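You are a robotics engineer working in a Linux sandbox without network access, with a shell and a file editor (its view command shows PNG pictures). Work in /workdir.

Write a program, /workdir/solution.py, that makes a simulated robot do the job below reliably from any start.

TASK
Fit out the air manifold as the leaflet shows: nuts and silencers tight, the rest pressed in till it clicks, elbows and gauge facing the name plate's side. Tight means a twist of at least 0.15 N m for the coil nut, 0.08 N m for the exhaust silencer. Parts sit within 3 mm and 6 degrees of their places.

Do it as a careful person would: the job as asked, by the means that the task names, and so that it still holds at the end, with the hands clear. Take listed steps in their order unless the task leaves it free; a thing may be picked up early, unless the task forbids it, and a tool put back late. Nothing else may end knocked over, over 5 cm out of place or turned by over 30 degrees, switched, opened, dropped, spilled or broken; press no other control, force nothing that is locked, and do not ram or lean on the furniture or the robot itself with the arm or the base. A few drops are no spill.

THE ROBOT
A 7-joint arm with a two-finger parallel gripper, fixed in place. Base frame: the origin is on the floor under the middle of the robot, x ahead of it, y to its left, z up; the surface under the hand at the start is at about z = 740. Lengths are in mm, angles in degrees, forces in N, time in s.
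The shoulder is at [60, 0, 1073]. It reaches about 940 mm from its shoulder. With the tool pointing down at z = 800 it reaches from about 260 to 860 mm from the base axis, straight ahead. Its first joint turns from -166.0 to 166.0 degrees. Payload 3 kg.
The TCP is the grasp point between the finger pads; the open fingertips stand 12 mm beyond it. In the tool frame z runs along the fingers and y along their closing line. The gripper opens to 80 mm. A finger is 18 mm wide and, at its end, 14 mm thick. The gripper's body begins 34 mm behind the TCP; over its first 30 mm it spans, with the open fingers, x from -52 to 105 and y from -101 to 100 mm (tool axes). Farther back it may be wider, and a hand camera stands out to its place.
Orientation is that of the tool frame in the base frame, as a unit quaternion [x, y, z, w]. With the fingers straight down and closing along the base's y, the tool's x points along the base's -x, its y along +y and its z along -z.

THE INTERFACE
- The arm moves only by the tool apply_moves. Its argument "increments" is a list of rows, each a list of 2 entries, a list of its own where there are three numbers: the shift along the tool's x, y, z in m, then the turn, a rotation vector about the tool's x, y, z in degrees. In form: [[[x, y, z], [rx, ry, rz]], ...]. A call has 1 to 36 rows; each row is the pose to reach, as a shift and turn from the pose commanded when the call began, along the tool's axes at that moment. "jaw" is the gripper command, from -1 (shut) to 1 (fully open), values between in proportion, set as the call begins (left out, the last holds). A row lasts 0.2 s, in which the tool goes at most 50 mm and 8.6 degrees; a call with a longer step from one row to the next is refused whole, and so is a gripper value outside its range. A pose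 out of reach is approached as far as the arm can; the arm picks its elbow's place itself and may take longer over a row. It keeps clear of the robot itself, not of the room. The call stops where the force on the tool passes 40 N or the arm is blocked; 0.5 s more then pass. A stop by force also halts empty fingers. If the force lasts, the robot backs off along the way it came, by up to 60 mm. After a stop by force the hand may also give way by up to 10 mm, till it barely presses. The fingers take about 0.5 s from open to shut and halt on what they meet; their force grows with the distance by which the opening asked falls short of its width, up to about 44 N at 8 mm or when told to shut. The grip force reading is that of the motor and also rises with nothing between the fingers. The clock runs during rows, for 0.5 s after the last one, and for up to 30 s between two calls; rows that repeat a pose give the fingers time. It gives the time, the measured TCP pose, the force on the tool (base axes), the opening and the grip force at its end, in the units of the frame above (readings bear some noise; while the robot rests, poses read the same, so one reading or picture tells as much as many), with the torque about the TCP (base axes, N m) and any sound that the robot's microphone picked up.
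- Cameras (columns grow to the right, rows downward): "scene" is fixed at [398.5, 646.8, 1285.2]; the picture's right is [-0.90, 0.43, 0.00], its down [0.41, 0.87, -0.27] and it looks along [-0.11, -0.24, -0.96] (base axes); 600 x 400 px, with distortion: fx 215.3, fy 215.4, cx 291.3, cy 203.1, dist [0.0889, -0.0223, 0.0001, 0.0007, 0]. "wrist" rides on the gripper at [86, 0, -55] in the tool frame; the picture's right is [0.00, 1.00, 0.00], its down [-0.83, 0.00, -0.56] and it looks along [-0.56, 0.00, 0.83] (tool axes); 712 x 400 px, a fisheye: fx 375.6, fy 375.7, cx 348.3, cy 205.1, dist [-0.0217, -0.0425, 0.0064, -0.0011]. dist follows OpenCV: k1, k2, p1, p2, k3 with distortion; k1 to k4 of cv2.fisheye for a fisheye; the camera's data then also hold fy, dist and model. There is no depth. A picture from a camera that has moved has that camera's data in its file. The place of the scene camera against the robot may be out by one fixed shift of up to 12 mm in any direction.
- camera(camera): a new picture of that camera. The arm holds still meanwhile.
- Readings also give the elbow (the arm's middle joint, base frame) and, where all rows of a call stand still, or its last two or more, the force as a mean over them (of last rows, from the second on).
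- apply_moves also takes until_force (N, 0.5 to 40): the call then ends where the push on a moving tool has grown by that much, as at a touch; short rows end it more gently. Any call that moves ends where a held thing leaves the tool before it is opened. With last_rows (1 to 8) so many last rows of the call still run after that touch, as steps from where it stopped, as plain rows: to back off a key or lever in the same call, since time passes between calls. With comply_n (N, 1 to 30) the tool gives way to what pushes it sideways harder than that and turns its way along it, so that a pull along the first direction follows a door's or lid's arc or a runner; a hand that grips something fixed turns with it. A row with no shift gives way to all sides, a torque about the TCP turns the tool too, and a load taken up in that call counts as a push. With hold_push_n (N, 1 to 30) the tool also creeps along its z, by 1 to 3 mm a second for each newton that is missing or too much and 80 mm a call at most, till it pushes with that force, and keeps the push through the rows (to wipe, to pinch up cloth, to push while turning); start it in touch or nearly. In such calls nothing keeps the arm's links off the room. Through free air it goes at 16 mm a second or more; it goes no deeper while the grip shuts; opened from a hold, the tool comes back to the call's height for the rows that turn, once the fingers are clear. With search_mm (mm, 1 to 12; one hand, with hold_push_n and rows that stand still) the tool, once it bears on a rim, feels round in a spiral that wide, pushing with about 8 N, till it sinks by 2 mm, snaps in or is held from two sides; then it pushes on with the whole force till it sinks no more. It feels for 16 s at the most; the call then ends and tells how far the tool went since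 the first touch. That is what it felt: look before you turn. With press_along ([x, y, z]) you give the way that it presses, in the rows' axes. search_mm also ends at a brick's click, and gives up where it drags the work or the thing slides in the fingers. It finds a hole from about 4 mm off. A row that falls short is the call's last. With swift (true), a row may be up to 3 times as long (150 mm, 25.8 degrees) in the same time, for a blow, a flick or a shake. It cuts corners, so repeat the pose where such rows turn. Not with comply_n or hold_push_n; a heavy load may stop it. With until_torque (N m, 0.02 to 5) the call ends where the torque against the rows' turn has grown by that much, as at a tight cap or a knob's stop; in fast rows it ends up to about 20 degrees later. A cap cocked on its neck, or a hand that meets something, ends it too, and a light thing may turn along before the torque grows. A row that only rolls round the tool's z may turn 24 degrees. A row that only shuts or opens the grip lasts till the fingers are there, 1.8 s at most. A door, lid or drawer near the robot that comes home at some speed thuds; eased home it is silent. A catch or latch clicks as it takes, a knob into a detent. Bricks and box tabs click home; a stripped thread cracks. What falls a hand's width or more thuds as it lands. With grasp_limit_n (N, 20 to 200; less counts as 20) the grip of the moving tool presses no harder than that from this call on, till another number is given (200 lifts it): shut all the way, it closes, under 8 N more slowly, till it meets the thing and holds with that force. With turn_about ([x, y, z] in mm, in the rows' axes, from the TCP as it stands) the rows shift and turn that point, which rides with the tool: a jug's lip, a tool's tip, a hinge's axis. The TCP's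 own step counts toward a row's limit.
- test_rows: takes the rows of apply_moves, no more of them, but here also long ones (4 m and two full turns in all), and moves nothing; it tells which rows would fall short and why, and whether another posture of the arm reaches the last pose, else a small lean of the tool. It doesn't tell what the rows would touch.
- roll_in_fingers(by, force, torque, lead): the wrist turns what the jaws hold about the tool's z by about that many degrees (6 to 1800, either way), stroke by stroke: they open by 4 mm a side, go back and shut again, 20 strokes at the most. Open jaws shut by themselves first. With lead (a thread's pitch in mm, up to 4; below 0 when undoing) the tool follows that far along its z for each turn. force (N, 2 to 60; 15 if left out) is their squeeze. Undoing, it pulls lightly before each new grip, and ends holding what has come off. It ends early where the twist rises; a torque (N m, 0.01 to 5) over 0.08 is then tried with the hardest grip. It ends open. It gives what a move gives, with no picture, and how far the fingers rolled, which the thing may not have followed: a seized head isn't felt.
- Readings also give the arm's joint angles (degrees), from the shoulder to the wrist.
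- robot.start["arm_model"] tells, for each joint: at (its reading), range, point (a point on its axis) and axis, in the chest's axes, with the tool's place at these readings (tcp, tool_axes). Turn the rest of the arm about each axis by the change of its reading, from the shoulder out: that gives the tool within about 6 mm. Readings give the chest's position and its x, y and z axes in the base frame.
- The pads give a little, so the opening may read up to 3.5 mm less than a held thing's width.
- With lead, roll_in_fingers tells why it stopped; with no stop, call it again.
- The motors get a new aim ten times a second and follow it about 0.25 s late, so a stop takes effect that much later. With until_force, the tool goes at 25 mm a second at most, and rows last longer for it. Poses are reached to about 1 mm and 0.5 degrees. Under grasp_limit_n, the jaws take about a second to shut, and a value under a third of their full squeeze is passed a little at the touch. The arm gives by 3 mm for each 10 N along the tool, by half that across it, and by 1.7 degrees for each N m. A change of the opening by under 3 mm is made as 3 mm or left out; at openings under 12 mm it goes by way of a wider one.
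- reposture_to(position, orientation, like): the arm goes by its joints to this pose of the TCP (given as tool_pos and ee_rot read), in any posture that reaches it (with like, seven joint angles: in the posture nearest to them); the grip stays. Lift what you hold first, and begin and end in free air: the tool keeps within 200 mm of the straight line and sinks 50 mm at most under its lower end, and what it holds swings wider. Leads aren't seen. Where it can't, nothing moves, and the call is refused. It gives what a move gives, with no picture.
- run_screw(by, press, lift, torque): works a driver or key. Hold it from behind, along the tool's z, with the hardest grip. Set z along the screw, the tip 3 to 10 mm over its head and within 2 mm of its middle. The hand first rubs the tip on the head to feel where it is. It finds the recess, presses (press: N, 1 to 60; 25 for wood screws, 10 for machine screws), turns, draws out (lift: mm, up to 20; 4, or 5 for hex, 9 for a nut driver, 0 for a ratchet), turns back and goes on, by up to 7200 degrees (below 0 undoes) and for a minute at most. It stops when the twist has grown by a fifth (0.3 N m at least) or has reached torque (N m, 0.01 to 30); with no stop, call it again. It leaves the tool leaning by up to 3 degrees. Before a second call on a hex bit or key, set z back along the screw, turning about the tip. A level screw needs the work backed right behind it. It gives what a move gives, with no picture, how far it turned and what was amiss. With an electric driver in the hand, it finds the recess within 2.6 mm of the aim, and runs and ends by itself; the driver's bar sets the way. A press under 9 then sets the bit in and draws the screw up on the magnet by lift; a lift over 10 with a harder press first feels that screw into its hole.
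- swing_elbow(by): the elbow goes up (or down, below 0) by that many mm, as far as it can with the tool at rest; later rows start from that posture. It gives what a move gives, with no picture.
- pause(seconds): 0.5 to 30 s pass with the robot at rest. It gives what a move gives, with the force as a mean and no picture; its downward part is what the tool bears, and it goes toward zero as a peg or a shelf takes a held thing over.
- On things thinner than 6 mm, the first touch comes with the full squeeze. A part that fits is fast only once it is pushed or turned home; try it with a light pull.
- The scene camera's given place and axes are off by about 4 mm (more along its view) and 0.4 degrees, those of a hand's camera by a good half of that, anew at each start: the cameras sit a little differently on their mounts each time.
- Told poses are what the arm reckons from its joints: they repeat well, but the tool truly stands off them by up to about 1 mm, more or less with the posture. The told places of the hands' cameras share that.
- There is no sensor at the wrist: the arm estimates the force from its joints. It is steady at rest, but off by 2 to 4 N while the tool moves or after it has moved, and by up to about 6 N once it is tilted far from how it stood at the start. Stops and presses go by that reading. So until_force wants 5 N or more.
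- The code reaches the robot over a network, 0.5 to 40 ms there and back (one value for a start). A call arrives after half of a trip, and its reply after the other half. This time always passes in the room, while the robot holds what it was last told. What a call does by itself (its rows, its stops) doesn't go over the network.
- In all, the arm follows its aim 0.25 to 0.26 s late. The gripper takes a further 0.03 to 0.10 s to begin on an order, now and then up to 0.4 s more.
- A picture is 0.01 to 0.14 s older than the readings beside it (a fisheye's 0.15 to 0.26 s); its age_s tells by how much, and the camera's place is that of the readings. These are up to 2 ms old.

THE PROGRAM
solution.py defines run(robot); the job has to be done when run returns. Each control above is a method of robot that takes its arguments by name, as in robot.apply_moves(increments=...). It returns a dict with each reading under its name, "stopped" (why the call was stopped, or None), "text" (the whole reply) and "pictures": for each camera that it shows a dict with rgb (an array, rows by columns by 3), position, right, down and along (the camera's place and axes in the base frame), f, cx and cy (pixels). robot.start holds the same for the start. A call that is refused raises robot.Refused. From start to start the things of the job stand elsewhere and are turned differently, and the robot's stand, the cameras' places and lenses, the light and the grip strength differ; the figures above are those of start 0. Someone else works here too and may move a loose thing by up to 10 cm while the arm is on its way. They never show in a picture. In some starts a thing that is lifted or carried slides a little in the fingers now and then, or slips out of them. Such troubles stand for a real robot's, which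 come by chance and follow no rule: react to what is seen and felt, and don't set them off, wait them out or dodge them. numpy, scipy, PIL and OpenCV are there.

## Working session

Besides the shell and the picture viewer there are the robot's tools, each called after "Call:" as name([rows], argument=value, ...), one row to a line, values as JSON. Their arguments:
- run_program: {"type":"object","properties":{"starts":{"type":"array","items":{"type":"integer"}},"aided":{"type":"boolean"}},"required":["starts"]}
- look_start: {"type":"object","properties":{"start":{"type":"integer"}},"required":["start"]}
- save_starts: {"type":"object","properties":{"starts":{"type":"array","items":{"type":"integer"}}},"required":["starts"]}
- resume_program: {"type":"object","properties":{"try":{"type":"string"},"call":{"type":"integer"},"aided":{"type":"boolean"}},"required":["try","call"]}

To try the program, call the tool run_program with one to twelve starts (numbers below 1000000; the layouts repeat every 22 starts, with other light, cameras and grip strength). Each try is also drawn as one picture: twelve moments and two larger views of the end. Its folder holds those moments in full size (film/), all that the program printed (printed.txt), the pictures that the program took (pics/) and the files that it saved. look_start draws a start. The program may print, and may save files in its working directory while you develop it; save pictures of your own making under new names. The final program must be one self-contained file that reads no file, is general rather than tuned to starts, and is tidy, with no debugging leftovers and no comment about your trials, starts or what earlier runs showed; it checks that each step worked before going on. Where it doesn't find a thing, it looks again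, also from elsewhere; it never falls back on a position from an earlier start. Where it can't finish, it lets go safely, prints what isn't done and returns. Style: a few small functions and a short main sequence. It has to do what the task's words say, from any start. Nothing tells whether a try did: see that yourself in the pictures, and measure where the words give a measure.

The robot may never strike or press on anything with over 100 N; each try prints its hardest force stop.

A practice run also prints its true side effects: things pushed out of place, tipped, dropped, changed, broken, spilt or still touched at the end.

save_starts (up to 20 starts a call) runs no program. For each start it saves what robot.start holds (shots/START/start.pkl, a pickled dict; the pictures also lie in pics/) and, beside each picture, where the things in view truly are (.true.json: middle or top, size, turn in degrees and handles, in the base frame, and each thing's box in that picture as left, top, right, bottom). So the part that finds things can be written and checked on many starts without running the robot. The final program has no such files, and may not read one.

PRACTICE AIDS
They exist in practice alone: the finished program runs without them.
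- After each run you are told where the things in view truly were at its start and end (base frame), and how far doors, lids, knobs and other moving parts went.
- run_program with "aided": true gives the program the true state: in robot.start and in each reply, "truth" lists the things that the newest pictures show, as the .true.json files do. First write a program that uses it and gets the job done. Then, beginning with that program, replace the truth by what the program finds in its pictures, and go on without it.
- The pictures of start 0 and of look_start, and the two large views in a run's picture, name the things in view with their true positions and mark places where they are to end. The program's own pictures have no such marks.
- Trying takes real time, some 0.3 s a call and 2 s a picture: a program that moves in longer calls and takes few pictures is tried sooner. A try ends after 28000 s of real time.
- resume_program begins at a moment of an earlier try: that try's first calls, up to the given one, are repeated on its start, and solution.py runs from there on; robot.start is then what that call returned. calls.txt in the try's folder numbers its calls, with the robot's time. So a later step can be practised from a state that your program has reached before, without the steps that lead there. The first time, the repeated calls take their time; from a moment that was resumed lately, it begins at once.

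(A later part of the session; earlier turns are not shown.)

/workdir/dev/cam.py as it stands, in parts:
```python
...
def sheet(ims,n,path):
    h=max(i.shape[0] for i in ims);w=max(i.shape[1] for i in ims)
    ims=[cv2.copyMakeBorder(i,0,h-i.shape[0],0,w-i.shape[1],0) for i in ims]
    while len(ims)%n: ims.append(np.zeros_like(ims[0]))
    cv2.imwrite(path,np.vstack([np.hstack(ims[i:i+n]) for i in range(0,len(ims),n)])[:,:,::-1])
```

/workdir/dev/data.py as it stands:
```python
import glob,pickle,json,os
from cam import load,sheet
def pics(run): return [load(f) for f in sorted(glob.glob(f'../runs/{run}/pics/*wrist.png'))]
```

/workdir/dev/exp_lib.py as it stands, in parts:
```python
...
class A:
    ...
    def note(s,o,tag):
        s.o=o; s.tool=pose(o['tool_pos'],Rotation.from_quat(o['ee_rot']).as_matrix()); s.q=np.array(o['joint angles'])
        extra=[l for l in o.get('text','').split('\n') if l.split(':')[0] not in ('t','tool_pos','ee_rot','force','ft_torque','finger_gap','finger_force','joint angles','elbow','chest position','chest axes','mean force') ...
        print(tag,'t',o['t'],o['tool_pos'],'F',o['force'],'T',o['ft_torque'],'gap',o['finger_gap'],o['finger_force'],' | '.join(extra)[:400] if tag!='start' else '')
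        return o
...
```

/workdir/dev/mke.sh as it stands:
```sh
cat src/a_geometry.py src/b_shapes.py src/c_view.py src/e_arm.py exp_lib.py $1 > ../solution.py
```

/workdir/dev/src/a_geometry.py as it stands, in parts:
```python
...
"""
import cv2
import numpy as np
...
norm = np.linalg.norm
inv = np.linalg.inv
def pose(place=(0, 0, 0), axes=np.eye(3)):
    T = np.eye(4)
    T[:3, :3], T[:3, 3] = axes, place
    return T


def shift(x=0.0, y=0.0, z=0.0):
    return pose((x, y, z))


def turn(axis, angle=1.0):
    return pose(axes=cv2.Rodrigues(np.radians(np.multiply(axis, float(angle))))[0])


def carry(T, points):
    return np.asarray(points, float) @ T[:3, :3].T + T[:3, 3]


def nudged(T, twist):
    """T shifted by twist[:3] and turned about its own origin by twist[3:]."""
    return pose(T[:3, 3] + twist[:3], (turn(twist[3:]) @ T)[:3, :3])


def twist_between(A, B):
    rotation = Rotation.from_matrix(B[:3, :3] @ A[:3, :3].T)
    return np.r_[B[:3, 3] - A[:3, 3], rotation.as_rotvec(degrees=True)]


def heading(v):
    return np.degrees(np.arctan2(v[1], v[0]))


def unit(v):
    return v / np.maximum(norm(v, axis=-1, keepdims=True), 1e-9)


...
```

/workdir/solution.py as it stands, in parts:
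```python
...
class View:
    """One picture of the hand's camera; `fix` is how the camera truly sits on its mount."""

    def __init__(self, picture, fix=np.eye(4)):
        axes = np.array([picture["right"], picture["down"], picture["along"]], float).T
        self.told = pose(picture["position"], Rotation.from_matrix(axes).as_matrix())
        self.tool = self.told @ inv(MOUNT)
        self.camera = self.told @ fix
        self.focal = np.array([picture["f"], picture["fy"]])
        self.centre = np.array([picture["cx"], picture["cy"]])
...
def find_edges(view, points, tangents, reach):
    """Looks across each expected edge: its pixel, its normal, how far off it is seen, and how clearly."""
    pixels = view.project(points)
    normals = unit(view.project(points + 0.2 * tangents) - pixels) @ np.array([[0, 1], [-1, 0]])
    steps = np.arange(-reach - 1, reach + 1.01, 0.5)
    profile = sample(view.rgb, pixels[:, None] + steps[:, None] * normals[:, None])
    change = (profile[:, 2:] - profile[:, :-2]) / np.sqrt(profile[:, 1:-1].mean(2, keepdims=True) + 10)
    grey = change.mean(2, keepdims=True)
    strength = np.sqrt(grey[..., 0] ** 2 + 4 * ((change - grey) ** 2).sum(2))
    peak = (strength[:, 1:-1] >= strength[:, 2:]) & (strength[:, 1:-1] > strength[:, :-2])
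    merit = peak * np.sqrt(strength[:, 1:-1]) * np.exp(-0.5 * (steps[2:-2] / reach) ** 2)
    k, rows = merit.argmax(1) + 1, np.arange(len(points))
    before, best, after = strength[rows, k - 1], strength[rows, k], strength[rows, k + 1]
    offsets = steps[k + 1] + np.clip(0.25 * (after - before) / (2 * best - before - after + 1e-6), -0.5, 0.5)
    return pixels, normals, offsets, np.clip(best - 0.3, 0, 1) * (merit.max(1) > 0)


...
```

View /tmp/a.png

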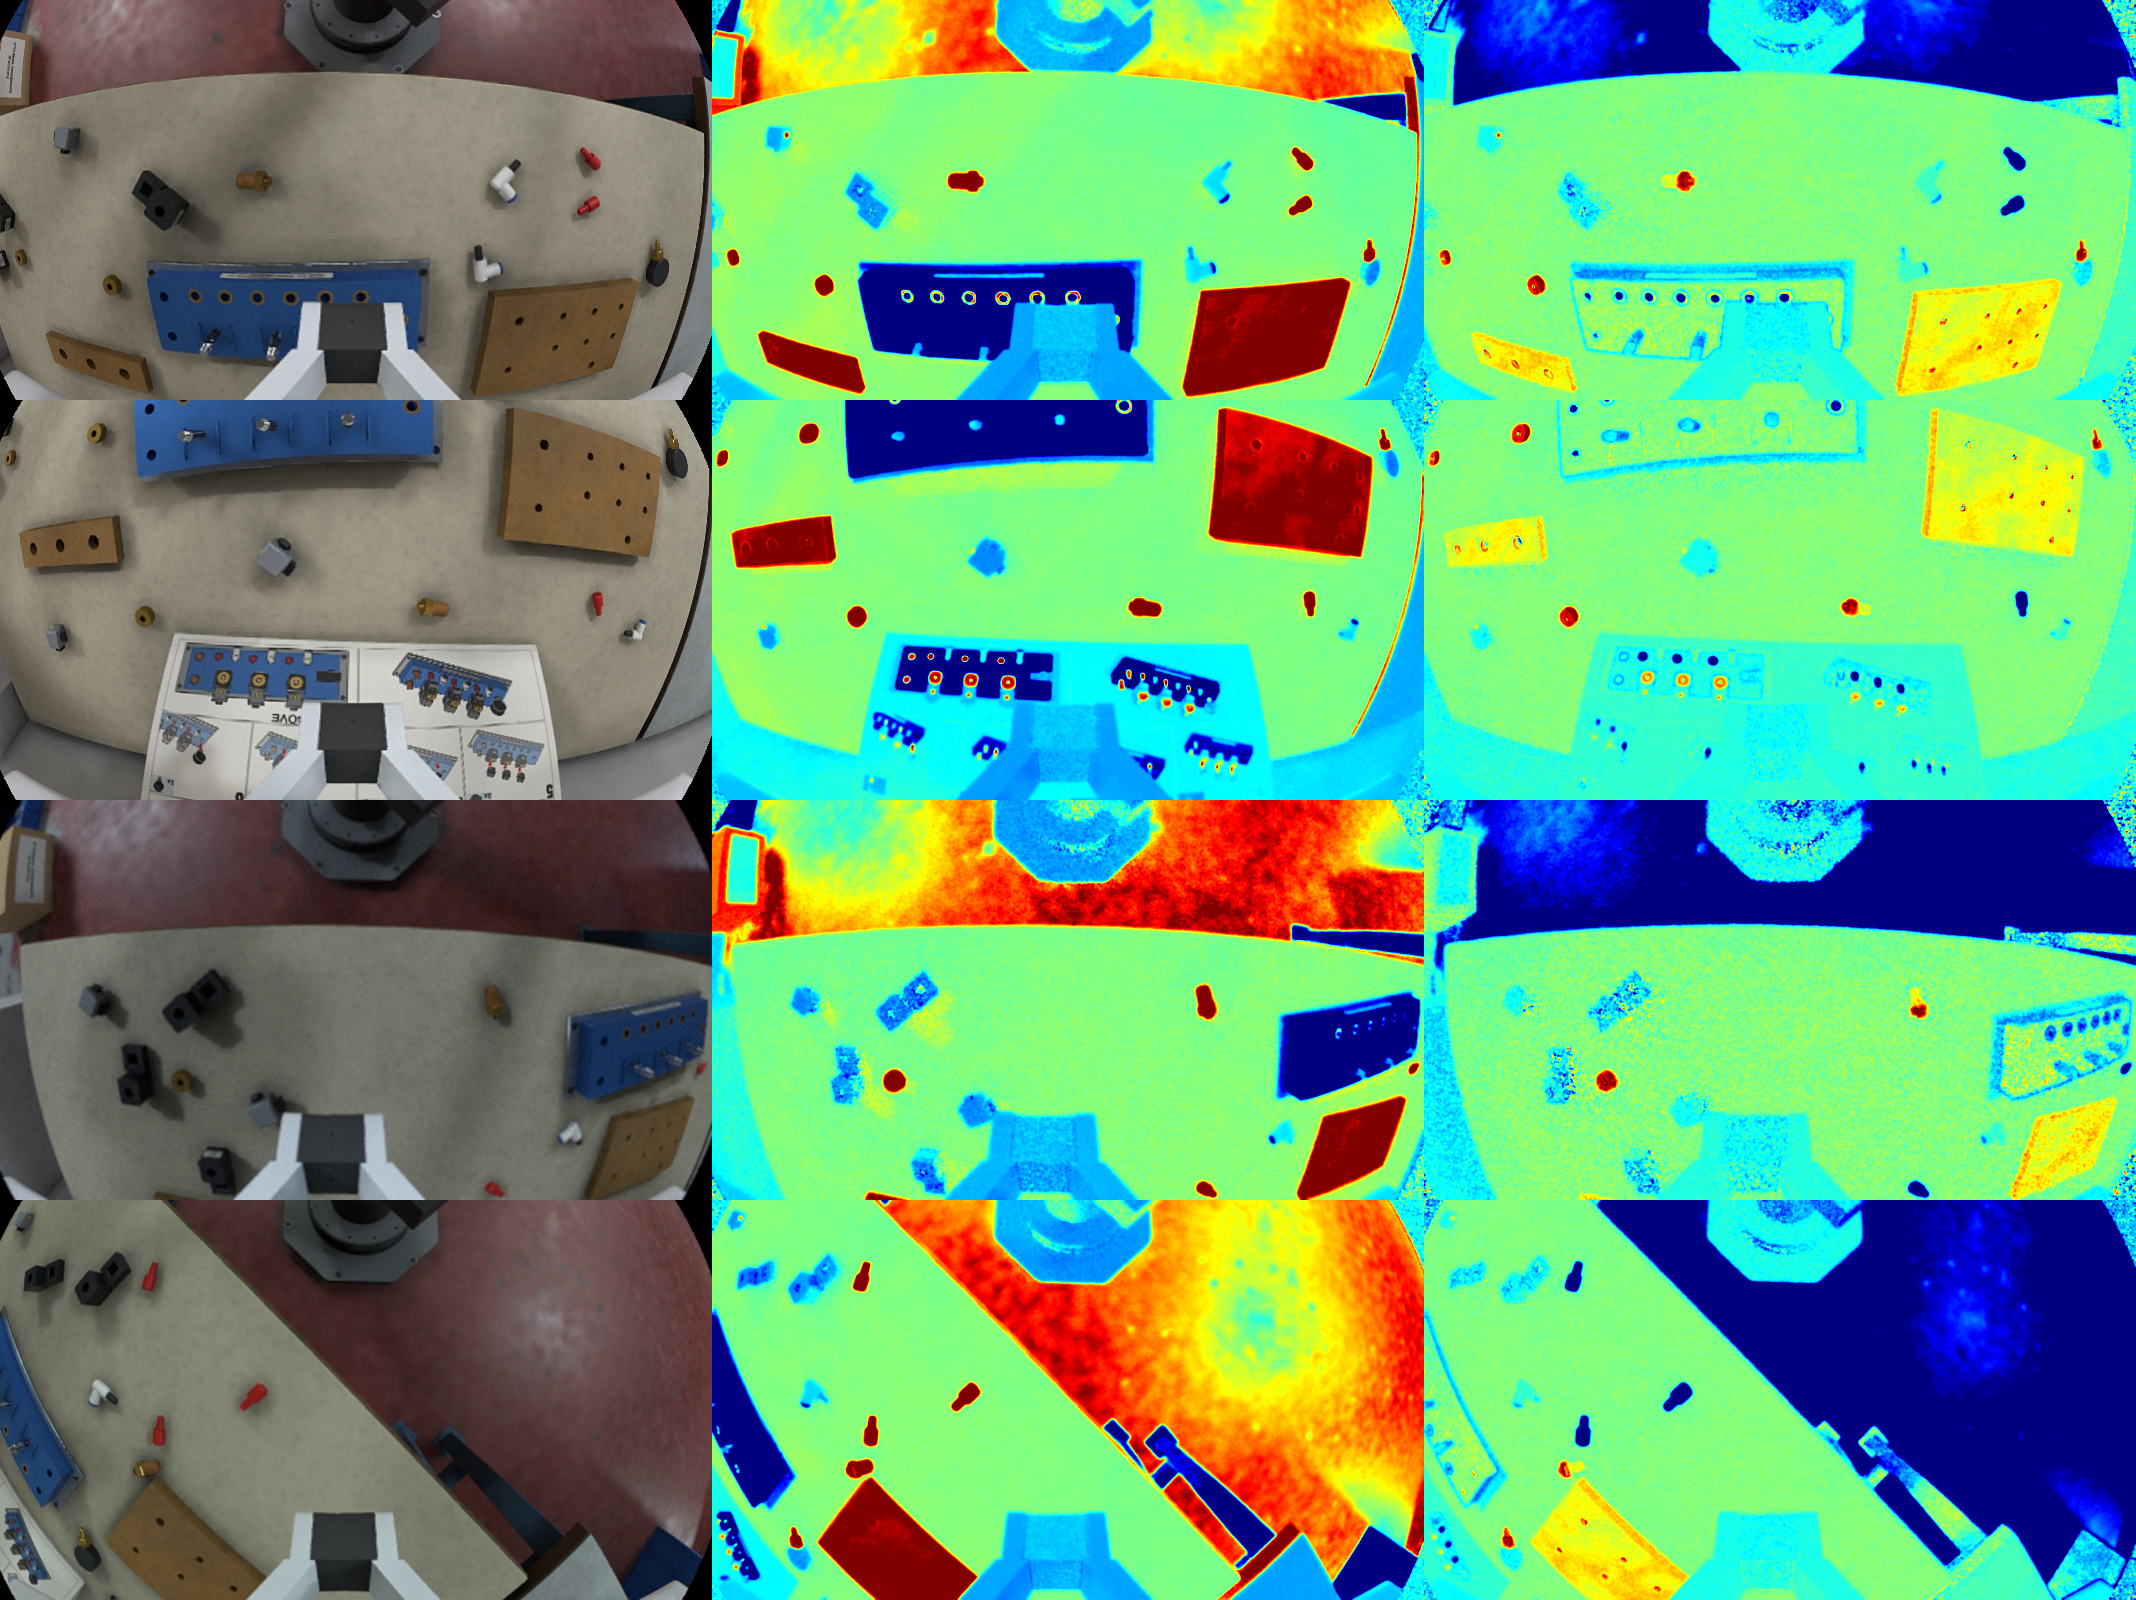

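```bash
cd /workdir/dev; mkdir -p old; cp -r src old/src0; sed -i 's#src/{f}#old/src0/{f}#' t_dims.py; sed -i 's#src/#old/src0/#g' mke.sh
cat > src/b_shapes.py <<'E'
# ---------------------------------------------------------------- shapes

class Solid:
    """A convex piece of one colour, with points spread along its edges."""

    def __init__(self, colour, corners, at=np.eye(4), step=1.0):
        self.colour, self.corners = colour, carry(at, corners)
        self.centre = (self.corners.min(0) + self.corners.max(0)) / 2
        self.radius = norm(self.corners - self.centre, axis=1).max()
        hull = ConvexHull(self.corners)
        self.planes = np.unique(hull.equations.round(4), axis=0)
        samples = []
        for i, (facet, others) in enumerate(zip(hull.simplices, hull.neighbors)):
            for k, j in enumerate(others):
                n1, n2 = hull.equations[i, :3], hull.equations[j, :3]
                if i < j and n1 @ n2 < 0.999:
                    a, b = self.corners[np.delete(facet, k)]
                    count = max(1, round(norm(b - a) / step))
                    samples += [(a + (b - a) * (s + 0.5) / count, unit(b - a), n1, n2) for s in range(count)]
        self.edges = np.array(samples)

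    def depth(self, eye, rays):
        """How far each ray runs till it meets the solid."""
        slope = rays @ self.planes[:, :3].T
        t = -(self.planes[:, :3] @ eye + self.planes[:, 3]) / np.where(slope == 0, 1e-12, slope)
        enter, leave = np.where(slope < 0, t, 0).max(1), np.where(slope >= 0, t, np.inf).min(1)
        return np.where(enter < leave, enter, np.inf)


def rod(colour, *rings, sides=20, at=np.eye(4)):
    """A round or many-sided bar along z; each ring is (z, width)."""
    a = np.arange(sides) * 2 * np.pi / sides
    return Solid(colour, [(w / 2 * np.cos(t), w / 2 * np.sin(t), z) for z, w in rings for t in a], at)


def box(colour, xs, ys, zs, bevel=(0, 0, 0), at=np.eye(4), step=1.0):
    corners = np.array([(x, y, z) for x in xs for y in ys for z in zs], float)
    inward = np.sign(corners.mean(0) - corners) * bevel
    cut = [corners + inward * (1 - np.eye(3)[k]) for k in range(3) if bevel[k]]
    return Solid(colour, np.vstack(cut or [corners]), at, step)


def disc(colour, width, x, y, z, at=np.eye(4)):
    return rod(colour, (z - 0.1, width), (z + 0.05, width), at=at @ shift(x, y))


def stem(colour):
    return rod(colour, (-14, 6), (-13.2, 7.6), (0, 7.6))


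@dataclass(eq=False)
class Thing:
    name: str
    solids: list
    pose: np.ndarray

    def corners(self):
        return carry(self.pose, np.vstack([s.corners for s in self.solids]))

    def centre(self):
        corners = np.vstack([s.corners for s in self.solids])
        return carry(self.pose, (corners.min(0) + corners.max(0)) / 2)

    def at(self, T):
        return Thing(self.name, self.solids, T)


# ---------------------------------------------------------------- the things of the job

# A part's z points up from its shoulder when it is fitted; its -y then faces the name plate's side.
FRONT = turn(X, 90)
SHAPES = {
    "silencer": [rod("wood", (9, 15), (25.5, 15), (28, 10)), rod("brass", (0, 19.5), (9, 19.5), sides=6, at=turn(Z, 30)),
                 rod("brass", (-5, 9.2), (0, 9.2))],
    "coil": [box("black", (-14, 14), (-15, 15), (0, 32), (2.5, 2.5, 0)), box("black", (-14, 14), (17, 45), (0, 14)),
             disc("black", 11.3, 0, 0, 32), box("black", (-7.2, 7.2), (23.8, 38.2), (13.9, 14.05)),
             box("white", (-9, 9), (-15.05, -14.9), (11, 23))],
    "nut": [rod("brass", (0, 22.6), (12, 22.6), sides=28), disc("brass", 8, 0, 0, 12)],
    "plug": [box("grey", (-13, 13), (-13, 13), (0, 26), (1.5, 1.5, 1.5)), box("black", (-5.9, 5.9), (-5.9, 5.9), (-8, 0)),
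             rod("black", (-18, 14), (-13, 14), sides=8, at=shift(z=13) @ FRONT @ turn(Z, 22.5)),
             disc("brass", 6, 0, -5, 26.3)],
    "elbow": [rod("white", (0, 14), (22, 14), (24, 10)), rod("white", (0, 13.6), (20, 13.6), at=shift(z=16) @ FRONT),
              rod("blue", (20, 12), (23, 12), at=shift(z=16) @ FRONT), stem("black")],
    "cap": [rod("red", (0, 14), (15, 14), (16, 12)), stem("red")],
    "gauge": [rod("black", (-10, 38.5), (-9, 40.5), (9, 40.5), (10, 38.5), sides=32, at=shift(z=33) @ FRONT),
              disc("white", 35, 0, 0, 10, at=shift(z=33) @ FRONT),
              box("brass", (-6.8, 6.8), (-6.8, 6.8), (0, 14)), stem("brass")],
}

# The block and the racks have their origin in the middle of their top.
PORTS = [(x, -26) for x in range(-80, 81, 32)] + [(-117, 0)]
EXHAUSTS = [(117, 23), (117, -23)]
STEMS = [(0, 14), (-64, 14), (64, 14)]
STEM_HOLES = [(x, y) for x in (-85, -35, 15) for y in (-34, 8)] + [(75, 30)]
THREAD_HOLES = [(-60, 48), (75, -34)]
PEG_HOLES = [(-62, 0), (0, 0), (62, 0)]
LEAFLET_SLOPE = turn(X, 55)
SCENERY = {
    "table": [box("table", (-600, 600), (-350, 350), (-0.2, 0), step=8)],
    "leaflet": [box("white", (-215, 215), (y, y + 31), (-0.2, 0), at=shift(y=-100) @ LEAFLET_SLOPE, step=6)
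                for y in range(0, 310, 31)],
    "block": [box("blue", (-134, 134), (-42, 42), (-30, 0), step=3),
              box("grey", (-150, 150), (-50, 50), (-34, -30), step=6)]
             + [disc("brass", 15, *at, 0) for at in PORTS] + [disc("black", 8.9, *at, 0.1) for at in PORTS]
             + [disc("black", 10.3, *at, 0) for at in EXHAUSTS]
             + [rod("grey", *rings, at=shift(*at)) for at in STEMS for rings in (((0, 10), (30, 10)), ((30, 8), (41, 8)))],
    "rack": [box("wood", (-110, 110), (-65, 65), (-20, 0), step=3)]
            + [disc("black", 8.4, *at, 0) for at in STEM_HOLES] + [disc("black", 10.2, *at, 0) for at in THREAD_HOLES],
    "plug rack": [box("wood", (-95, 95), (-25, 25), (-16, 0), step=3)] + [disc("black", 17.4, *at, 0) for at in PEG_HOLES],
}
E
cat > src/c_view.py <<'E'
# ---------------------------------------------------------------- pictures

MOUNT = pose((86.66, -0.2, -55.4), np.array([[0, 1, 0], [-0.82688, 0, -0.56238], [-0.56238, 0, 0.82688]]).T)
FINGER = [Solid("hand", [(x, y, z) for x in (-10, 10) for y, z in
                         ((-0.4, 12.6), (15, 12.6), (-0.4, -6.6), (10, -34), (27, -34), (27, -21))], step=50)]

# Mean and spread of warmth, greenness and log brightness against the table's, and how greenness follows warmth.
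COLOURS = {
    "table": ((0.00, 0.000, -0.15), (0.035, 0.012, 0.35), 0.0),
    "white": ((-0.20, -0.045, 0.20), (0.050, 0.020, 0.30), 0.0),
    "grey": ((-0.26, -0.050, -0.40), (0.060, 0.025, 0.30), 0.0),
    "black": ((-0.22, -0.045, -1.35), (0.100, 0.040, 0.35), 0.0),
    "wood": ((0.60, 0.040, -0.45), (0.150, 0.030, 0.35), 0.05),
    "brass": ((0.85, 0.200, -0.50), (0.250, 0.060, 0.50), 0.2),
    "red": ((1.20, -0.550, -0.60), (0.350, 0.100, 0.40), -0.45),
    "blue": ((-1.30, 0.000, -0.60), (0.350, 0.080, 0.45), 0.0),
}
NAMES = list(COLOURS) + ["hand", "room"]


def shades(rgb):
    log = np.log(rgb.astype(np.float32) + 6)
    return np.stack([log[..., 0] - log[..., 2], log[..., 1] - (log[..., 0] + log[..., 2]) / 2,
                     np.log(rgb.mean(-1, dtype=np.float32) + 6)], -1)


def table_shade(rgb, tint, widths=(0.04, 0.04)):
    """The most common shade near a tint."""
    seen = shades(rgb).reshape(-1, 3)
    for width in widths:
        weight = np.exp(-0.5 * (((seen[:, :2] - tint) * (1, 2.5) / width) ** 2).sum(1)) * (seen[:, 2] > 3.8) + 1e-9
        shade = weight @ seen / weight.sum()
        tint = shade[:2]
    return shade


def sample(image, pixels):
    return cv2.remap(image, pixels.astype(np.float32), None, cv2.INTER_LINEAR, borderMode=cv2.BORDER_REPLICATE)


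class View:
    """One picture of the hand's camera; `fix` is how the camera truly sits on its mount."""

    def __init__(self, picture, gap, fix, tint):
        axes = np.array([picture["right"], picture["down"], picture["along"]], float).T
        self.told = pose(picture["position"], Rotation.from_matrix(axes).as_matrix())
        self.tool = self.told @ inv(MOUNT)
        self.camera = self.told @ fix
        self.focal = np.array([picture["f"], picture["fy"]])
        self.centre = np.array([picture["cx"], picture["cy"]])
        self.dist = np.r_[picture["dist"][::-1], 1.0]
        self.rgb = cv2.GaussianBlur(picture["rgb"], (0, 0), 0.6)
        self.size = np.array(self.rgb.shape[1::-1])
        self.shade = table_shade(self.rgb[::4, ::4], tint)
        self.fingers = [Thing("finger", FINGER, self.tool @ turn(Z, side) @ shift(y=gap / 2)) for side in (0, 180)]

    @property
    def eye(self):
        return self.camera[:3, 3]

    def project(self, points):
        q = (points - self.eye) @ self.camera[:3, :3]
        r = np.maximum(np.hypot(q[..., 0], q[..., 1]), 1e-9)
        theta = np.minimum(np.arctan2(r, q[..., 2]), 1.4)
        return self.centre + self.focal * q[..., :2] * (theta * np.polyval(self.dist, theta ** 2) / r)[..., None]

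    def rays(self, pixels):
        xy = (np.asarray(pixels, float) - self.centre) / self.focal
        theta = r = norm(xy, axis=-1, keepdims=True)
        for _ in range(8):
            theta = np.minimum(r / np.polyval(self.dist, theta ** 2), 1.4)
        return np.concatenate([unit(xy) * np.sin(theta), np.cos(theta)], -1) @ self.camera[:3, :3].T

    def shows(self, pixels):
        return ((pixels > 2) & (pixels < self.size - 3)).all(-1) & (norm(pixels - self.centre, axis=-1) < 0.46 * self.size[0])

    def likeness(self, pixels):
        """How much each of these pixels is like each colour, from 0 to 1."""
        seen = shades(sample(self.rgb, pixels)) - self.shade.astype(np.float32)
        alike = np.zeros((len(NAMES),) + pixels.shape[:-1], np.float32)
        for k, (mean, spread, slope) in enumerate(COLOURS.values()):
            off = seen - np.float32(mean)
            off[..., 1] -= slope * off[..., 0]
            alike[k] = np.exp(-((off / np.float32(spread)) ** 2).sum(-1) / 10)
        return alike

    def trace(self, things, rays):
        """How far each ray from the camera runs among these things, and the colour that it meets."""
        flat = rays.reshape(-1, 3)
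        depth, colour = np.full(len(flat), np.inf), np.full(len(flat), NAMES.index("room"))
        for thing in things + self.fingers:
            eye = carry(inv(thing.pose), self.eye)
            for solid in thing.solids:
                towards = solid.centre - eye
                least = towards @ towards - solid.radius ** 2
                near = np.flatnonzero(flat @ (thing.pose[:3, :3] @ towards) > (np.sqrt(least) if least > 0 else -np.inf))
                if len(near):
                    hit = solid.depth(eye, flat[near] @ thing.pose[:3, :3])
                    first = hit < depth[near]
                    depth[near[first]], colour[near[first]] = hit[first], NAMES.index(solid.colour)
        return depth.reshape(rays.shape[:-1]), colour.reshape(rays.shape[:-1])


# ---------------------------------------------------------------- finding by colour

class Patch:
    """A straightened square of a picture about a point, with what each colour would explain better than `others`."""

    def __init__(self, view, centre, half, others):
        self.eye, self.half, self.range = view.eye, half, norm(centre - view.eye)
        ahead = unit(centre - view.eye)
        right = unit(np.cross(view.camera[:3, 1], ahead))
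        self.axes = np.array([right, np.cross(ahead, right), ahead])
        steps = np.arange(-half, half + 1.0)
        self.rays = unit(np.stack(np.broadcast_arrays(steps, steps[:, None], self.range), -1) @ self.axes)
        pixels = view.project(view.eye + self.rays)
        self.depth, colour = view.trace(others, self.rays)
        alike = view.likeness(pixels)
        alike[NAMES.index("room")] = 0.6
        self.open = view.shows(pixels) & (colour != NAMES.index("hand")) & (self.depth > self.range - 20)
        self.gain = (alike - np.take_along_axis(alike, colour[None], 0)) * self.open

    def flat(self, points):
        q = (points - self.eye) @ self.axes.T
        return q[:, :2] * self.range / q[:, 2:] + self.half

    def match(self, thing, floor, reach, normal=Z):
        """The score of a thing shifted by up to `reach` across `normal` to where it fits best, and that pose."""
        size = 2 * (self.half - reach) + 1
        labels = np.full((size, size), 255, np.uint8)
        for solid in sorted(thing.solids, key=lambda s: -norm(carry(thing.pose, s.centre) - self.eye)):
            corners = carry(thing.pose, solid.corners)
            if corners[:, 2].max() > floor + 2:
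                outline = cv2.convexHull(np.int32((self.flat(corners) - reach) * 16))
                cv2.fillConvexPoly(labels, outline, NAMES.index(solid.colour), shift=4)
        scores = sum(cv2.matchTemplate(self.gain[k], np.float32(labels == k), cv2.TM_CCORR)
                     for k in {NAMES.index(solid.colour) for solid in thing.solids})
        _, score, _, (u, v) = cv2.minMaxLoc(scores)
        centre = thing.centre()
        ray = np.r_[self.flat(centre[None])[0] + (u, v) - reach - self.half, self.range] @ self.axes
        moved = self.eye + ray * ((centre - self.eye) @ normal) / (ray @ normal)
        return score, pose(moved - centre) @ thing.pose


def presence(view, thing, others):
    """How much better the picture is explained with the thing than without it, and over how many mm2."""
    patch = Patch(view, thing.centre(), 40, others)
    depth, colour = view.trace([thing], patch.rays)
    shown = patch.open & (depth < patch.depth)
    return np.take_along_axis(patch.gain, colour[None], 0)[0][shown].sum() / max(shown.sum(), 40), shown.sum()


def find_slab(views, thing, size, height, others, table=None):
    """Lays the pictures out flat at a height, and gives the pose of the best rectangle of the thing's colour."""
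    cell, half = (4, 190) if table else (8, 180)
    steps = cell * np.arange(-half, half + 1.0)
    frame = pose(np.r_[(table.pose if table else shift(400))[:2, 3], height])
    grid = carry(frame, np.stack(np.broadcast_arrays(steps, steps[:, None], 0), -1))
    total, weight = np.zeros(grid.shape[:2]), np.zeros(grid.shape[:2])
    for view in views:
        pixels, offset = view.project(grid), grid - view.eye
        seen = view.shows(pixels)
        seen[seen] = view.trace(others, unit(offset[seen]))[0] > norm(offset[seen], axis=1)
        total += seen * (np.minimum(4 * view.likeness(pixels)[NAMES.index(thing.solids[0].colour)], 2) - 1)
        weight += seen
    votes = total / np.maximum(weight, 1)
    if table:
        votes[(abs(carry(inv(table.pose), grid)[..., :2]) > table.solids[0].corners[:, :2].max(0)).any(-1)] = -1
    inner = np.round(np.divide(size, cell)).astype(int)
    best = -np.inf, None
    for yaw in range(180):
        turned = cv2.warpAffine(votes, cv2.getRotationMatrix2D((half, half), yaw, 1), votes.shape)
        sums = [cv2.boxFilter(turned, -1, tuple((inner // 2 * 2 + 1 + rim).tolist()), normalize=False) for rim in (0, 6)]
        _, score, _, (u, v) = cv2.minMaxLoc(2 * sums[0] - sums[1])
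        if score > best[0]:
            best = score, frame @ turn(Z, yaw) @ shift(steps[u], steps[v])
    return best[1]


# ---------------------------------------------------------------- fitting by edges

def outline(view, thing, others):
    """Points and tangents of the edges of a thing that show in a picture."""
    point, tangent, n1, n2 = np.vstack([s.edges for s in thing.solids]).transpose(1, 0, 2)
    towards = carry(inv(thing.pose), view.eye) - point
    front1, front2 = (towards * n1).sum(1) > 0, (towards * n2).sum(1) > 0
    sharp = (front1 != front2) | (front1 & ((n1 * n2).sum(1) < 0.55))
    point, tangent = carry(thing.pose, point[sharp]), tangent[sharp] @ thing.pose[:3, :3].T
    depth, _ = view.trace(others + [thing], unit(point - view.eye))
    shown = (depth > norm(point - view.eye, axis=1) - 1.5) & view.shows(view.project(point))
    return point[shown], tangent[shown]


def find_edges(view, points, tangents, reach):
    """Looks across each expected edge: its pixel, its normal, how far off it is seen, and how clearly."""
    pixels = view.project(points)
    normals = unit(view.project(points + 0.2 * tangents) - pixels) @ np.array([[0, 1], [-1, 0]])
    steps = np.arange(-reach - 1, reach + 1.01, 0.5)
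    profile = sample(view.rgb.astype(np.float32), pixels[:, None] + steps[:, None] * normals[:, None])
    change = (profile[:, 2:] - profile[:, :-2]) / np.sqrt(profile.mean((1, 2), keepdims=True) + 10)
    grey = change.mean(2, keepdims=True)
    strength = np.sqrt(grey[..., 0] ** 2 + 4 * ((change - grey) ** 2).sum(2))
    peak = (strength[:, 1:-1] >= strength[:, 2:]) & (strength[:, 1:-1] > strength[:, :-2])
    merit = peak * np.sqrt(strength[:, 1:-1]) * np.exp(-0.5 * (steps[2:-2] / reach) ** 2)
    k, rows = merit.argmax(1) + 1, np.arange(len(points))
    before, best, after = strength[rows, k - 1], strength[rows, k], strength[rows, k + 1]
    offsets = steps[k + 1] + np.clip(0.25 * (after - before) / (2 * best - before - after + 1e-6), -0.5, 0.5)
    return pixels, normals, offsets, np.clip(best - 0.3, 0, 1) * (merit.max(1) > 0)


def fit(views, thing, others, spread, reaches=(5, 3, 2, 2), axes=np.eye(3), fix=None):
    """Moves a thing till its edges lie on those seen; gives its pose and how well they then agree.

    `spread` is how far off its place and turn may be, along `axes`. With `fix`, the camera's seat is fitted too."""
    scale = np.r_[spread, () if fix is None else (3, 3, 3, 0.3, 0.3, 0.3)]

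    def arrange(x):
        twist = x * scale
        for view in views if fix is not None else ():
            view.camera = view.told @ nudged(fix, twist[6:])
        return nudged(thing.pose, np.r_[axes @ twist[:3], axes @ twist[3:6]])

    x, agreement = np.zeros(len(scale)), 0.0
    for reach in reaches:
        T = arrange(x)
        outlines = [(view, *outline(view, thing.at(T), others)) for view in views]
        seen = [(view, points, *find_edges(view, points, tangents, reach))
                for view, points, tangents in outlines if len(points)]
        if not seen:
            break
        columns = []
        for step in np.eye(len(x)) * 0.01:
            move = arrange(x + step) @ inv(T)
            columns.append(np.concatenate([((view.project(carry(move, points)) - pixels) * normals).sum(1) / 0.01
                                           for view, points, pixels, normals, *_ in seen]))
        J, dx = np.array(columns).T, np.zeros(len(x))
        offsets, clarity = (np.concatenate([s[k] for s in seen]) for k in (4, 5))
        for _ in range(5):
            weight = clarity / (1 + ((offsets - J @ dx) / (reach / 3)) ** 2) ** 2
            dx = np.linalg.solve(J.T @ (J * weight[:, None]) + np.eye(len(x)), J.T @ (weight * offsets) - x)
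        x, agreement = x + dx, weight.mean()
    return arrange(x), agreement
E
sed -i 's/^import cv2/from dataclasses import dataclass\n\nimport cv2/' src/a_geometry.py
cat > lib.py <<'E'
import sys,time,glob as _g
for f in sorted(_g.glob('/workdir/dev/src/*.py')): exec(compile(open(f).read(),f,'exec'))
from data import *
np.set_printoptions(precision=1,suppress=True,linewidth=200)
def overlay(v,things,others=(),k=1,gamma=.7,color=(0,255,0)):
    im=cv2.resize((255*(v.rgb/255)**gamma).astype(np.uint8),None,fx=k,fy=k,interpolation=cv2.INTER_CUBIC)
    for t in things:
        P,_=outline(v,t,[o for o in others if o is not t])
        for p in (v.project(P)+.5)*k-.5: cv2.circle(im,(int(round(p[0])),int(round(p[1]))),0,color,-1)
    return im
def crop(v,t,others=(),size=200,half=None):
    P,_=outline(v,t,[o for o in others if o is not t]); px=v.project(P); cs=v.project(t.corners()); c=(cs.max(0)+cs.min(0))/2; h=half or (cs.max(0)-cs.min(0)).max()/2+10; s=size/2/h
    im=cv2.warpAffine((255*(v.rgb/255)**.65).astype(np.uint8),np.array([[s,0,size/2-s*c[0]],[0,s,size/2-s*c[1]]]),(size,size),flags=cv2.INTER_CUBIC)
    for p in (px-c)*s+size/2: cv2.circle(im,(int(round(p[0])),int(round(p[1]))),0,(0,255,0),-1)
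    return im
E
cat > t_slab.py <<'E'
from lib import *
ims=[]
for s in range(22,33):
    t0=time.time(); P=pics(f'008_start{s}')[1:]
    tint=table_shade(np.vstack([p['rgb'][::4,::4] for p in P]),(.14,.05),(.12,.1,.08,.06,.05,.04,.04,.04))[:2]
    V=[View(p,0,np.eye(4),tint) for p in P]
    T=lambda n:Thing(n,SCENERY[n],np.eye(4))
    table=T('table'); table.pose=find_slab(V,table,(1200,700),740,[])
    if table.pose[:2,1]@table.pose[:2,3]<0: table.pose=table.pose@turn(Z,180)
    table.pose,ag=fit(V,table,[],(20,20,.1,.01,.01,2),(12,8,5,3))
    leaf=T('leaflet'); leaf.pose=find_slab(V,leaf,(430,200),740,[],table)
    if leaf.pose[:2,1]@table.pose[:2,1]<0: leaf.pose=leaf.pose@turn(Z,180)
    L0=inv(table.pose)@leaf.pose
    leaf.pose,ag2=fit(V,leaf,[],(30,30,.1,.01,.01,5),(20,12,8,5,3))
    L=inv(table.pose)@leaf.pose
    print(s,tint*100,table.pose[:3,3],heading(table.pose[:,0]).round(1),round(ag,2),'leaf',L0[:2,3],heading(L0[:,0]).round(),L[:2,3],heading(L[:,0]).round(1),round(ag2,2))
    th=[table,leaf]
    for n,size,h in (('block',(268,84),34),('rack',(220,130),20),('plug rack',(190,50),16)):
        t=T(n); p=find_slab(V,t,size,740+h,th[1:],table)
        r=[fit(V,t.at(p@turn(Z,a)),th,(5,5,1,.01,.01,3),(6,4,3,2)) for a in (0,180)]
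        t.pose=max(r,key=lambda r:r[1])[0]; th.append(t); L=inv(table.pose)@t.pose
        print('    ',n,t.pose[:3,3],L[:2,3],heading(L[:,0]).round(1),[round(x[1],2) for x in r])
    print('  t',time.time()-t0)
    if s<25: ims+=[overlay(V[k],th,th) for k in (2,8,9)]
sheet(ims,3,'/tmp/a.png')
E
python t_slab.py
```

```text
22 [16.2  4.2] [540.2 428.4 739.9] -44.9 0.29 leaf [-62.5 245.3] 9.0 [-64.1 242.9] 9.1 0.15
     block [473.2 329.9 776.7] [  22.  -117.1] 2.3 [np.float64(0.13), np.float64(0.31)]
     rack [274.4 589.8 761.9] [-302.3  -73.1] -0.4 [np.float64(0.17), np.float64(0.29)]
     plug rack [748.8 213.9 757.3] [299.2  -4.9] 0.8 [np.float64(0.27), np.float64(0.27)]
  t 4.317920923233032
23 [24.6  6.4] [505.6 535.1 740.4] -45.0 0.59 leaf [ 16.  223.7] -1.0 [ 10.  229.3] 1.2 0.2
     block [489.1 530.8 779.2] [ -8.7 -14.8] -22.1 [np.float64(0.13), np.float64(0.5)]
     rack [239.5 698.3 765.1] [-303.6  -72.6] -0.0 [np.float64(0.25), np.float64(0.59)]
     plug rack [715.8 320.4 761.2] [300.4  -3.4] -180.0 [np.float64(0.57), np.float64(0.57)]
  t 4.232105255126953
24 [24.5  4. ] [585.9 121.5 739.7] -89.9 0.25 leaf [-14.3 248.4] 8.0 [-11.3 246.6] 6.7 0.15
     block [564.4 119.7 769.9] [  1.7 -21.5] -0.1 [np.float64(0.17), np.float64(0.51)]
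     rack [514.8 425.  755.5] [-303.6  -70.6] -0.1 [np.float64(0.21), np.float64(0.59)]
     plug rack [ 584.8 -180.9  751.9] [302.4  -1.7] 180.0 [np.float64(0.58), np.float64(0.57)]
  t 4.349423170089722
25 [17.6  6.1] [505.9 464.9 739.9] -44.8 0.38 leaf [ 54.2 248.4] 12.0 [ 49.9 248.1] 12.3 0.13
     block [393.1 384.4 776.5] [ -23.2 -136.6] -10.5 [np.float64(0.08), np.float64(0.1)]
     rack [239.  629.1 760.2] [-305.   -71.8] -0.3 [np.float64(0.15), np.float64(0.31)]
     plug rack [716.9 251.4 756. ] [300.2  -2.7] 0.5 [np.float64(0.27), np.float64(0.27)]
  t 4.350826978683472
26 [6.1 4.7] [438.2 603.1 739.9] -45.6 0.33 leaf [-118.1  248.9] -0.0 [-128.9  239.6] 2.3 0.15
     block [ 99.6 604.1 779.1] [-237.7 -241.1] 7.9 [np.float64(0.1), np.float64(0.32)]
     rack [175.4 768.1 764. ] [-301.8  -72.1] -0.0 [np.float64(0.14), np.float64(0.3)]
     plug rack [648.6 387.6 758.3] [301.2  -0.7] 0.4 [np.float64(0.32), np.float64(0.32)]
  t 4.363795518875122
27 [17.1  6.3] [469.8 500.5 739.9] -45.1 0.6 leaf [-11.9 236.9] -3.0 [-18.4 234.4] -1.8 0.19
     block [412.5 483.2 775.4] [-28.2 -52.9] -88.6 [np.float64(0.17), np.float64(0.49)]
     rack [206.  663.5 761.2] [-301.8  -71.7] -0.0 [np.float64(0.25), np.float64(0.6)]
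     plug rack [681.9 285.5 757.8] [302.   -1.7] -179.9 [np.float64(0.61), np.float64(0.61)]
  t 4.502075910568237
28 [22.6  4.7] [471.8 429.  739.6] -45.0 0.43 leaf [ 17.7 243.9] 11.0 [ 18.2 244.7] 11.1 0.14
     block [474.8 434.9 771.3] [-2.   6.3] 6.8 [np.float64(0.15), np.float64(0.46)]
     rack [205.3 596.6 757.4] [-307.  -70.] 0.1 [np.float64(0.19), np.float64(0.47)]
     plug rack [684.9 217.  753.1] [300.6   0.8] 0.0 [np.float64(0.55), np.float64(0.55)]
  t 4.534203052520752
29 [12.4  7.7] [687.   16.6 739.9] -90.3 0.47 leaf [ 14.5 232.8] 2.0 [ 12.1 233.7] 1.3 0.21
     block [675.5 -17.5 774.4] [ 34.2 -11.3] 174.0 [np.float64(0.35), np.float64(0.15)]
     rack [616.8 321.9 759.7] [-304.8  -72. ] 0.2 [np.float64(0.18), np.float64(0.42)]
     plug rack [ 683.8 -283.2  754.8] [299.8  -1.5] -179.9 [np.float64(0.39), np.float64(0.39)]
  t 4.546529531478882
30 [20.   4.8] [504.7 536.3 739.7] -45.1 0.45 leaf [ 60.  232.4] -4.0 [ 66.  231.4] -2.6 0.22
     block [315.4 367.4 774.6] [ -14.1 -253.3] 0.9 [np.float64(0.07), np.float64(0.12)]
     rack [173.5 630.7 759.6] [-300.7 -167.8] 1.4 [np.float64(0.23), np.float64(0.55)]
     plug rack [717.6 321.7 754.8] [302.3  -0.7] 0.2 [np.float64(0.61), np.float64(0.61)]
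  t 4.572118282318115
31 [4.5 2. ] [436.5 534.6 739.5] -45.3 0.48 leaf [ 27.  230.7] -4.0 [ 19.4 230.9] -2.6 0.24
     block [455.  540.5 772.3] [ 8.8 17.3] -12.3 [np.float64(0.15), np.float64(0.49)]
     rack [159.2 686.4 758.5] [-302.9  -90.2] -1.2 [np.float64(0.27), np.float64(0.6)]
     plug rack [648.9 320.3 753.9] [301.8   0.2] 0.1 [np.float64(0.53), np.float64(0.53)]
  t 4.677502393722534
32 [12.6  4.3] [507.1 533.9 739.9] -45.4 0.37 leaf [ 50.2 234.3] 2.0 [ 62.2 233.5] 1.5 0.24
     block [328.6 350.2 773.2] [   5.5 -256.1] -4.5 [np.float64(0.12), np.float64(0.35)]
     rack [243.9 699.1 758.9] [-302.5  -71.5] 0.1 [np.float64(0.22), np.float64(0.55)]
     plug rack [718.6 318.2 755.3] [302.   -0.8] 0.1 [np.float64(0.63), np.float64(0.63)]
  t 4.465220212936401
```

View /tmp/a.png

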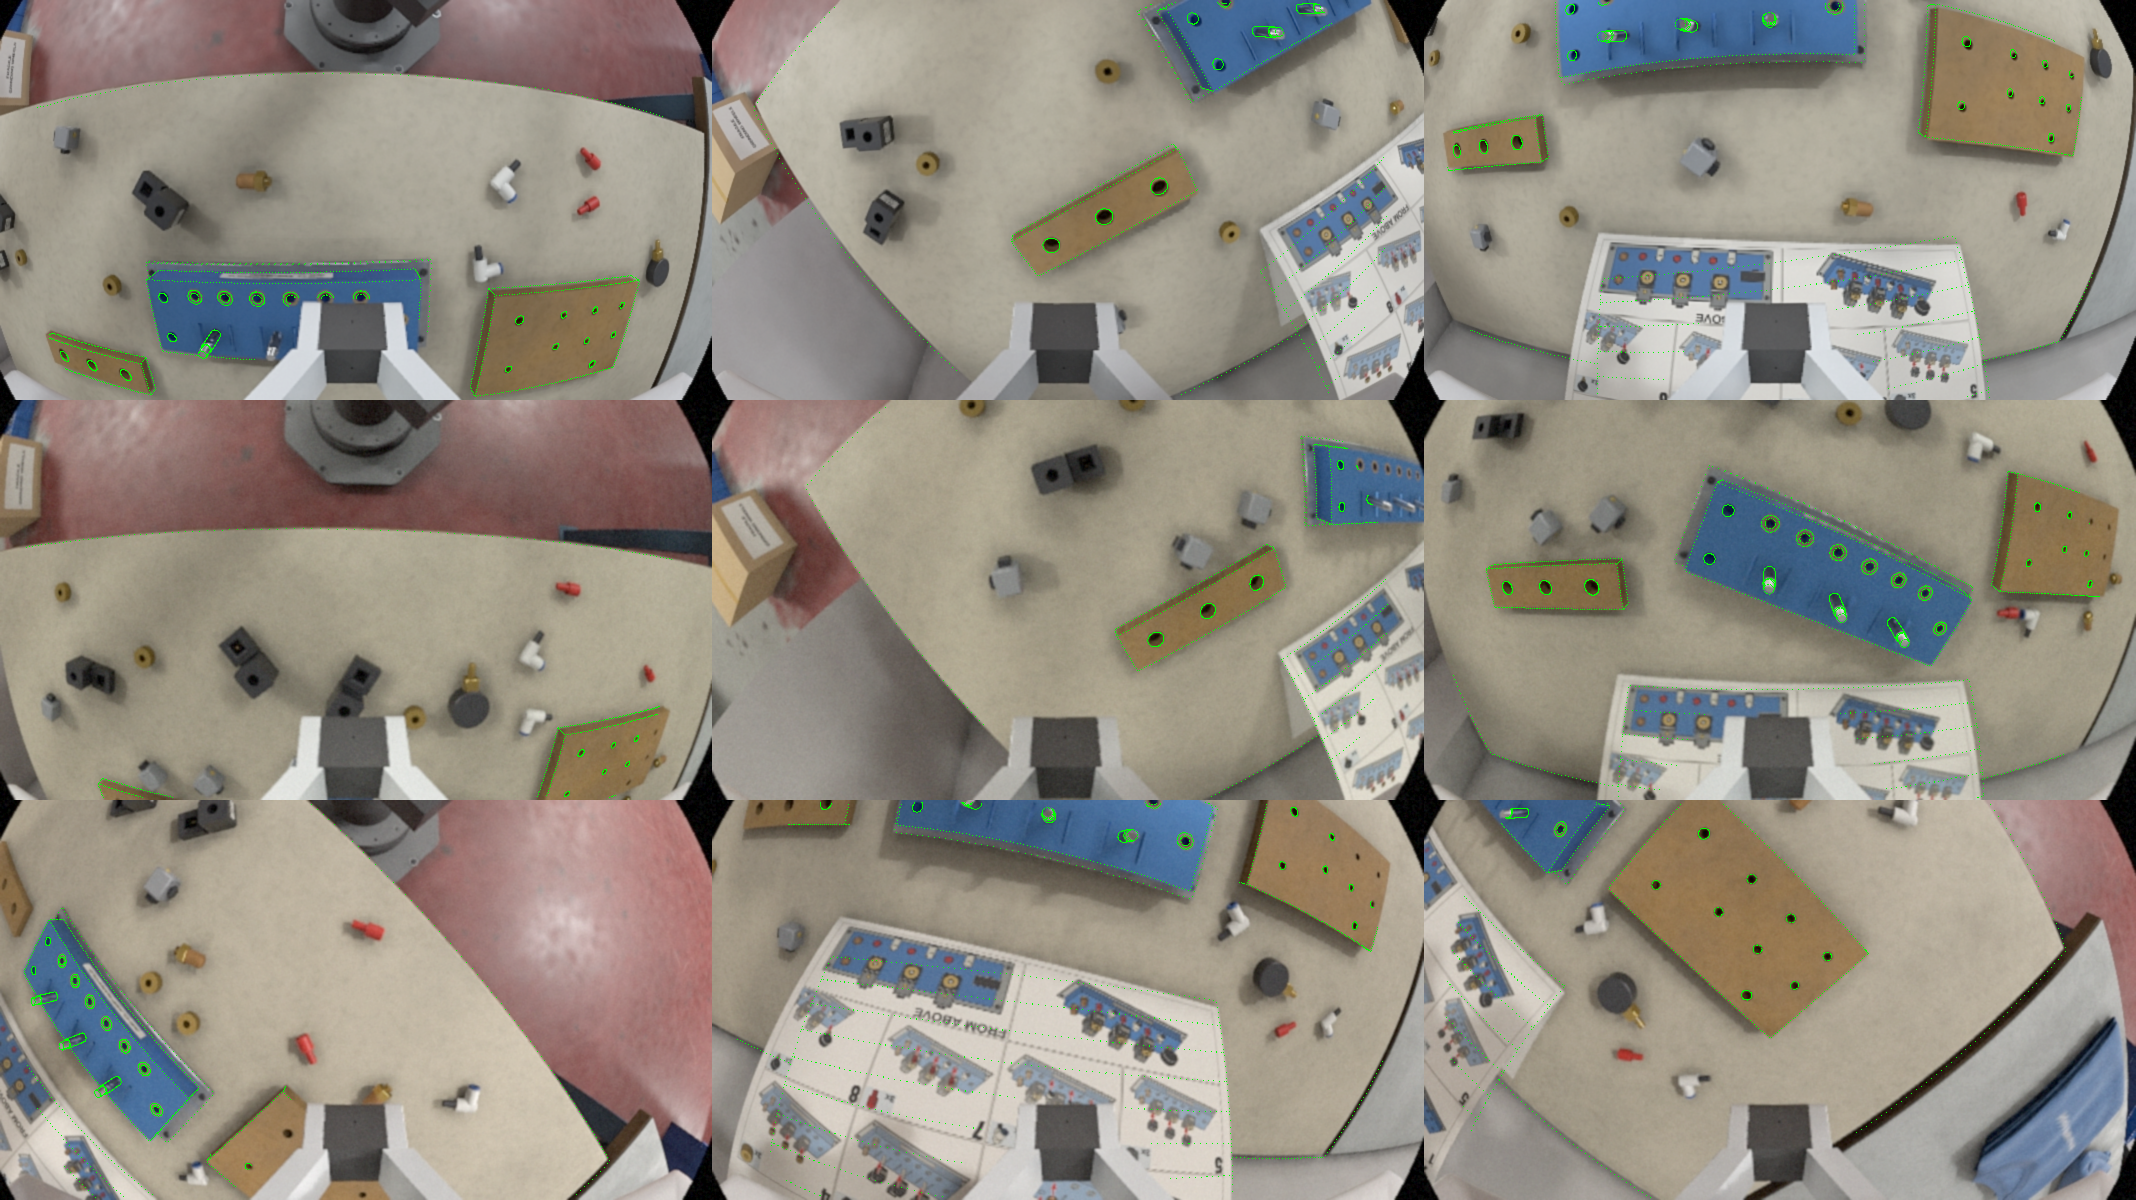

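```bash
cd /workdir/dev; cat > t_leaf.py <<'E'
from lib import *
ims=[]
for s in range(22,33):
    P=pics(f'008_start{s}')[1:]
    tint=table_shade(np.vstack([p['rgb'][::4,::4] for p in P]),(.14,.05),(.12,.1,.08,.06,.05,.04,.04,.04))[:2]
    V=[View(p,0,np.eye(4),tint) for p in P]
    table=Thing('table',SCENERY['table'],np.eye(4)); table.pose=find_slab(V,table,(1200,700),740,[])
    if table.pose[:2,1]@table.pose[:2,3]<0: table.pose=table.pose@turn(Z,180)
    table.pose,ag=fit(V,table,[],(20,20,.1,.01,.01,2),(12,8,5,3))
    out=[]
    for w in (200,210,215,220):
        leaf=Thing('leaflet',[box('white',(-w,w),(0,300),(-.2,0),at=LEAFLET_SLOPE,step=6)],table.pose@shift(0,135))
        p,a=fit(V,leaf,[],(30,30,.1,5,.01,3),(20,12,8,5,3),axes=table.pose[:3,:3]); out.append((a,w,leaf.at(p)))
    a,w,leaf=max(out,key=lambda o:o[0]); L=inv(table.pose)@leaf.pose
    print(s,w,round(a,2),twist_between(np.eye(4),L))
    if s<25: ims+=[overlay(V[k],[leaf]) for k in (8,9,10)]
sheet(ims,3,'/tmp/a.png')
E
python t_leaf.py
```

```text
22 200 0.21 [ -1.  134.4   0.   -3.2  -0.   -2. ]
23 215 0.33 [ 10.5 130.9  -0.   -3.9  -0.    2.4]
24 200 0.34 [ -1.5 132.4  -0.    0.3  -0.    2.1]
25 200 0.21 [  4.  126.2  -0.   -1.4   0.    1.4]
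26 200 0.33 [-26.3 143.   -0.   -4.    0.    3.9]
27 210 0.55 [-11.3 134.    0.1   8.   -0.   -1.8]
28 200 0.36 [ 16.3 123.6  -0.    5.3   0.    0.1]
29 210 0.43 [  7.6 133.3   0.    7.8  -0.    1.1]
30 200 0.2 [  1.1 140.1  -0.   -4.1   0.    0.4]
31 220 0.33 [  5.  141.6   0.   -1.   -0.    1. ]
32 200 0.43 [  4.6 131.9   0.    7.8   0.    1.4]
```

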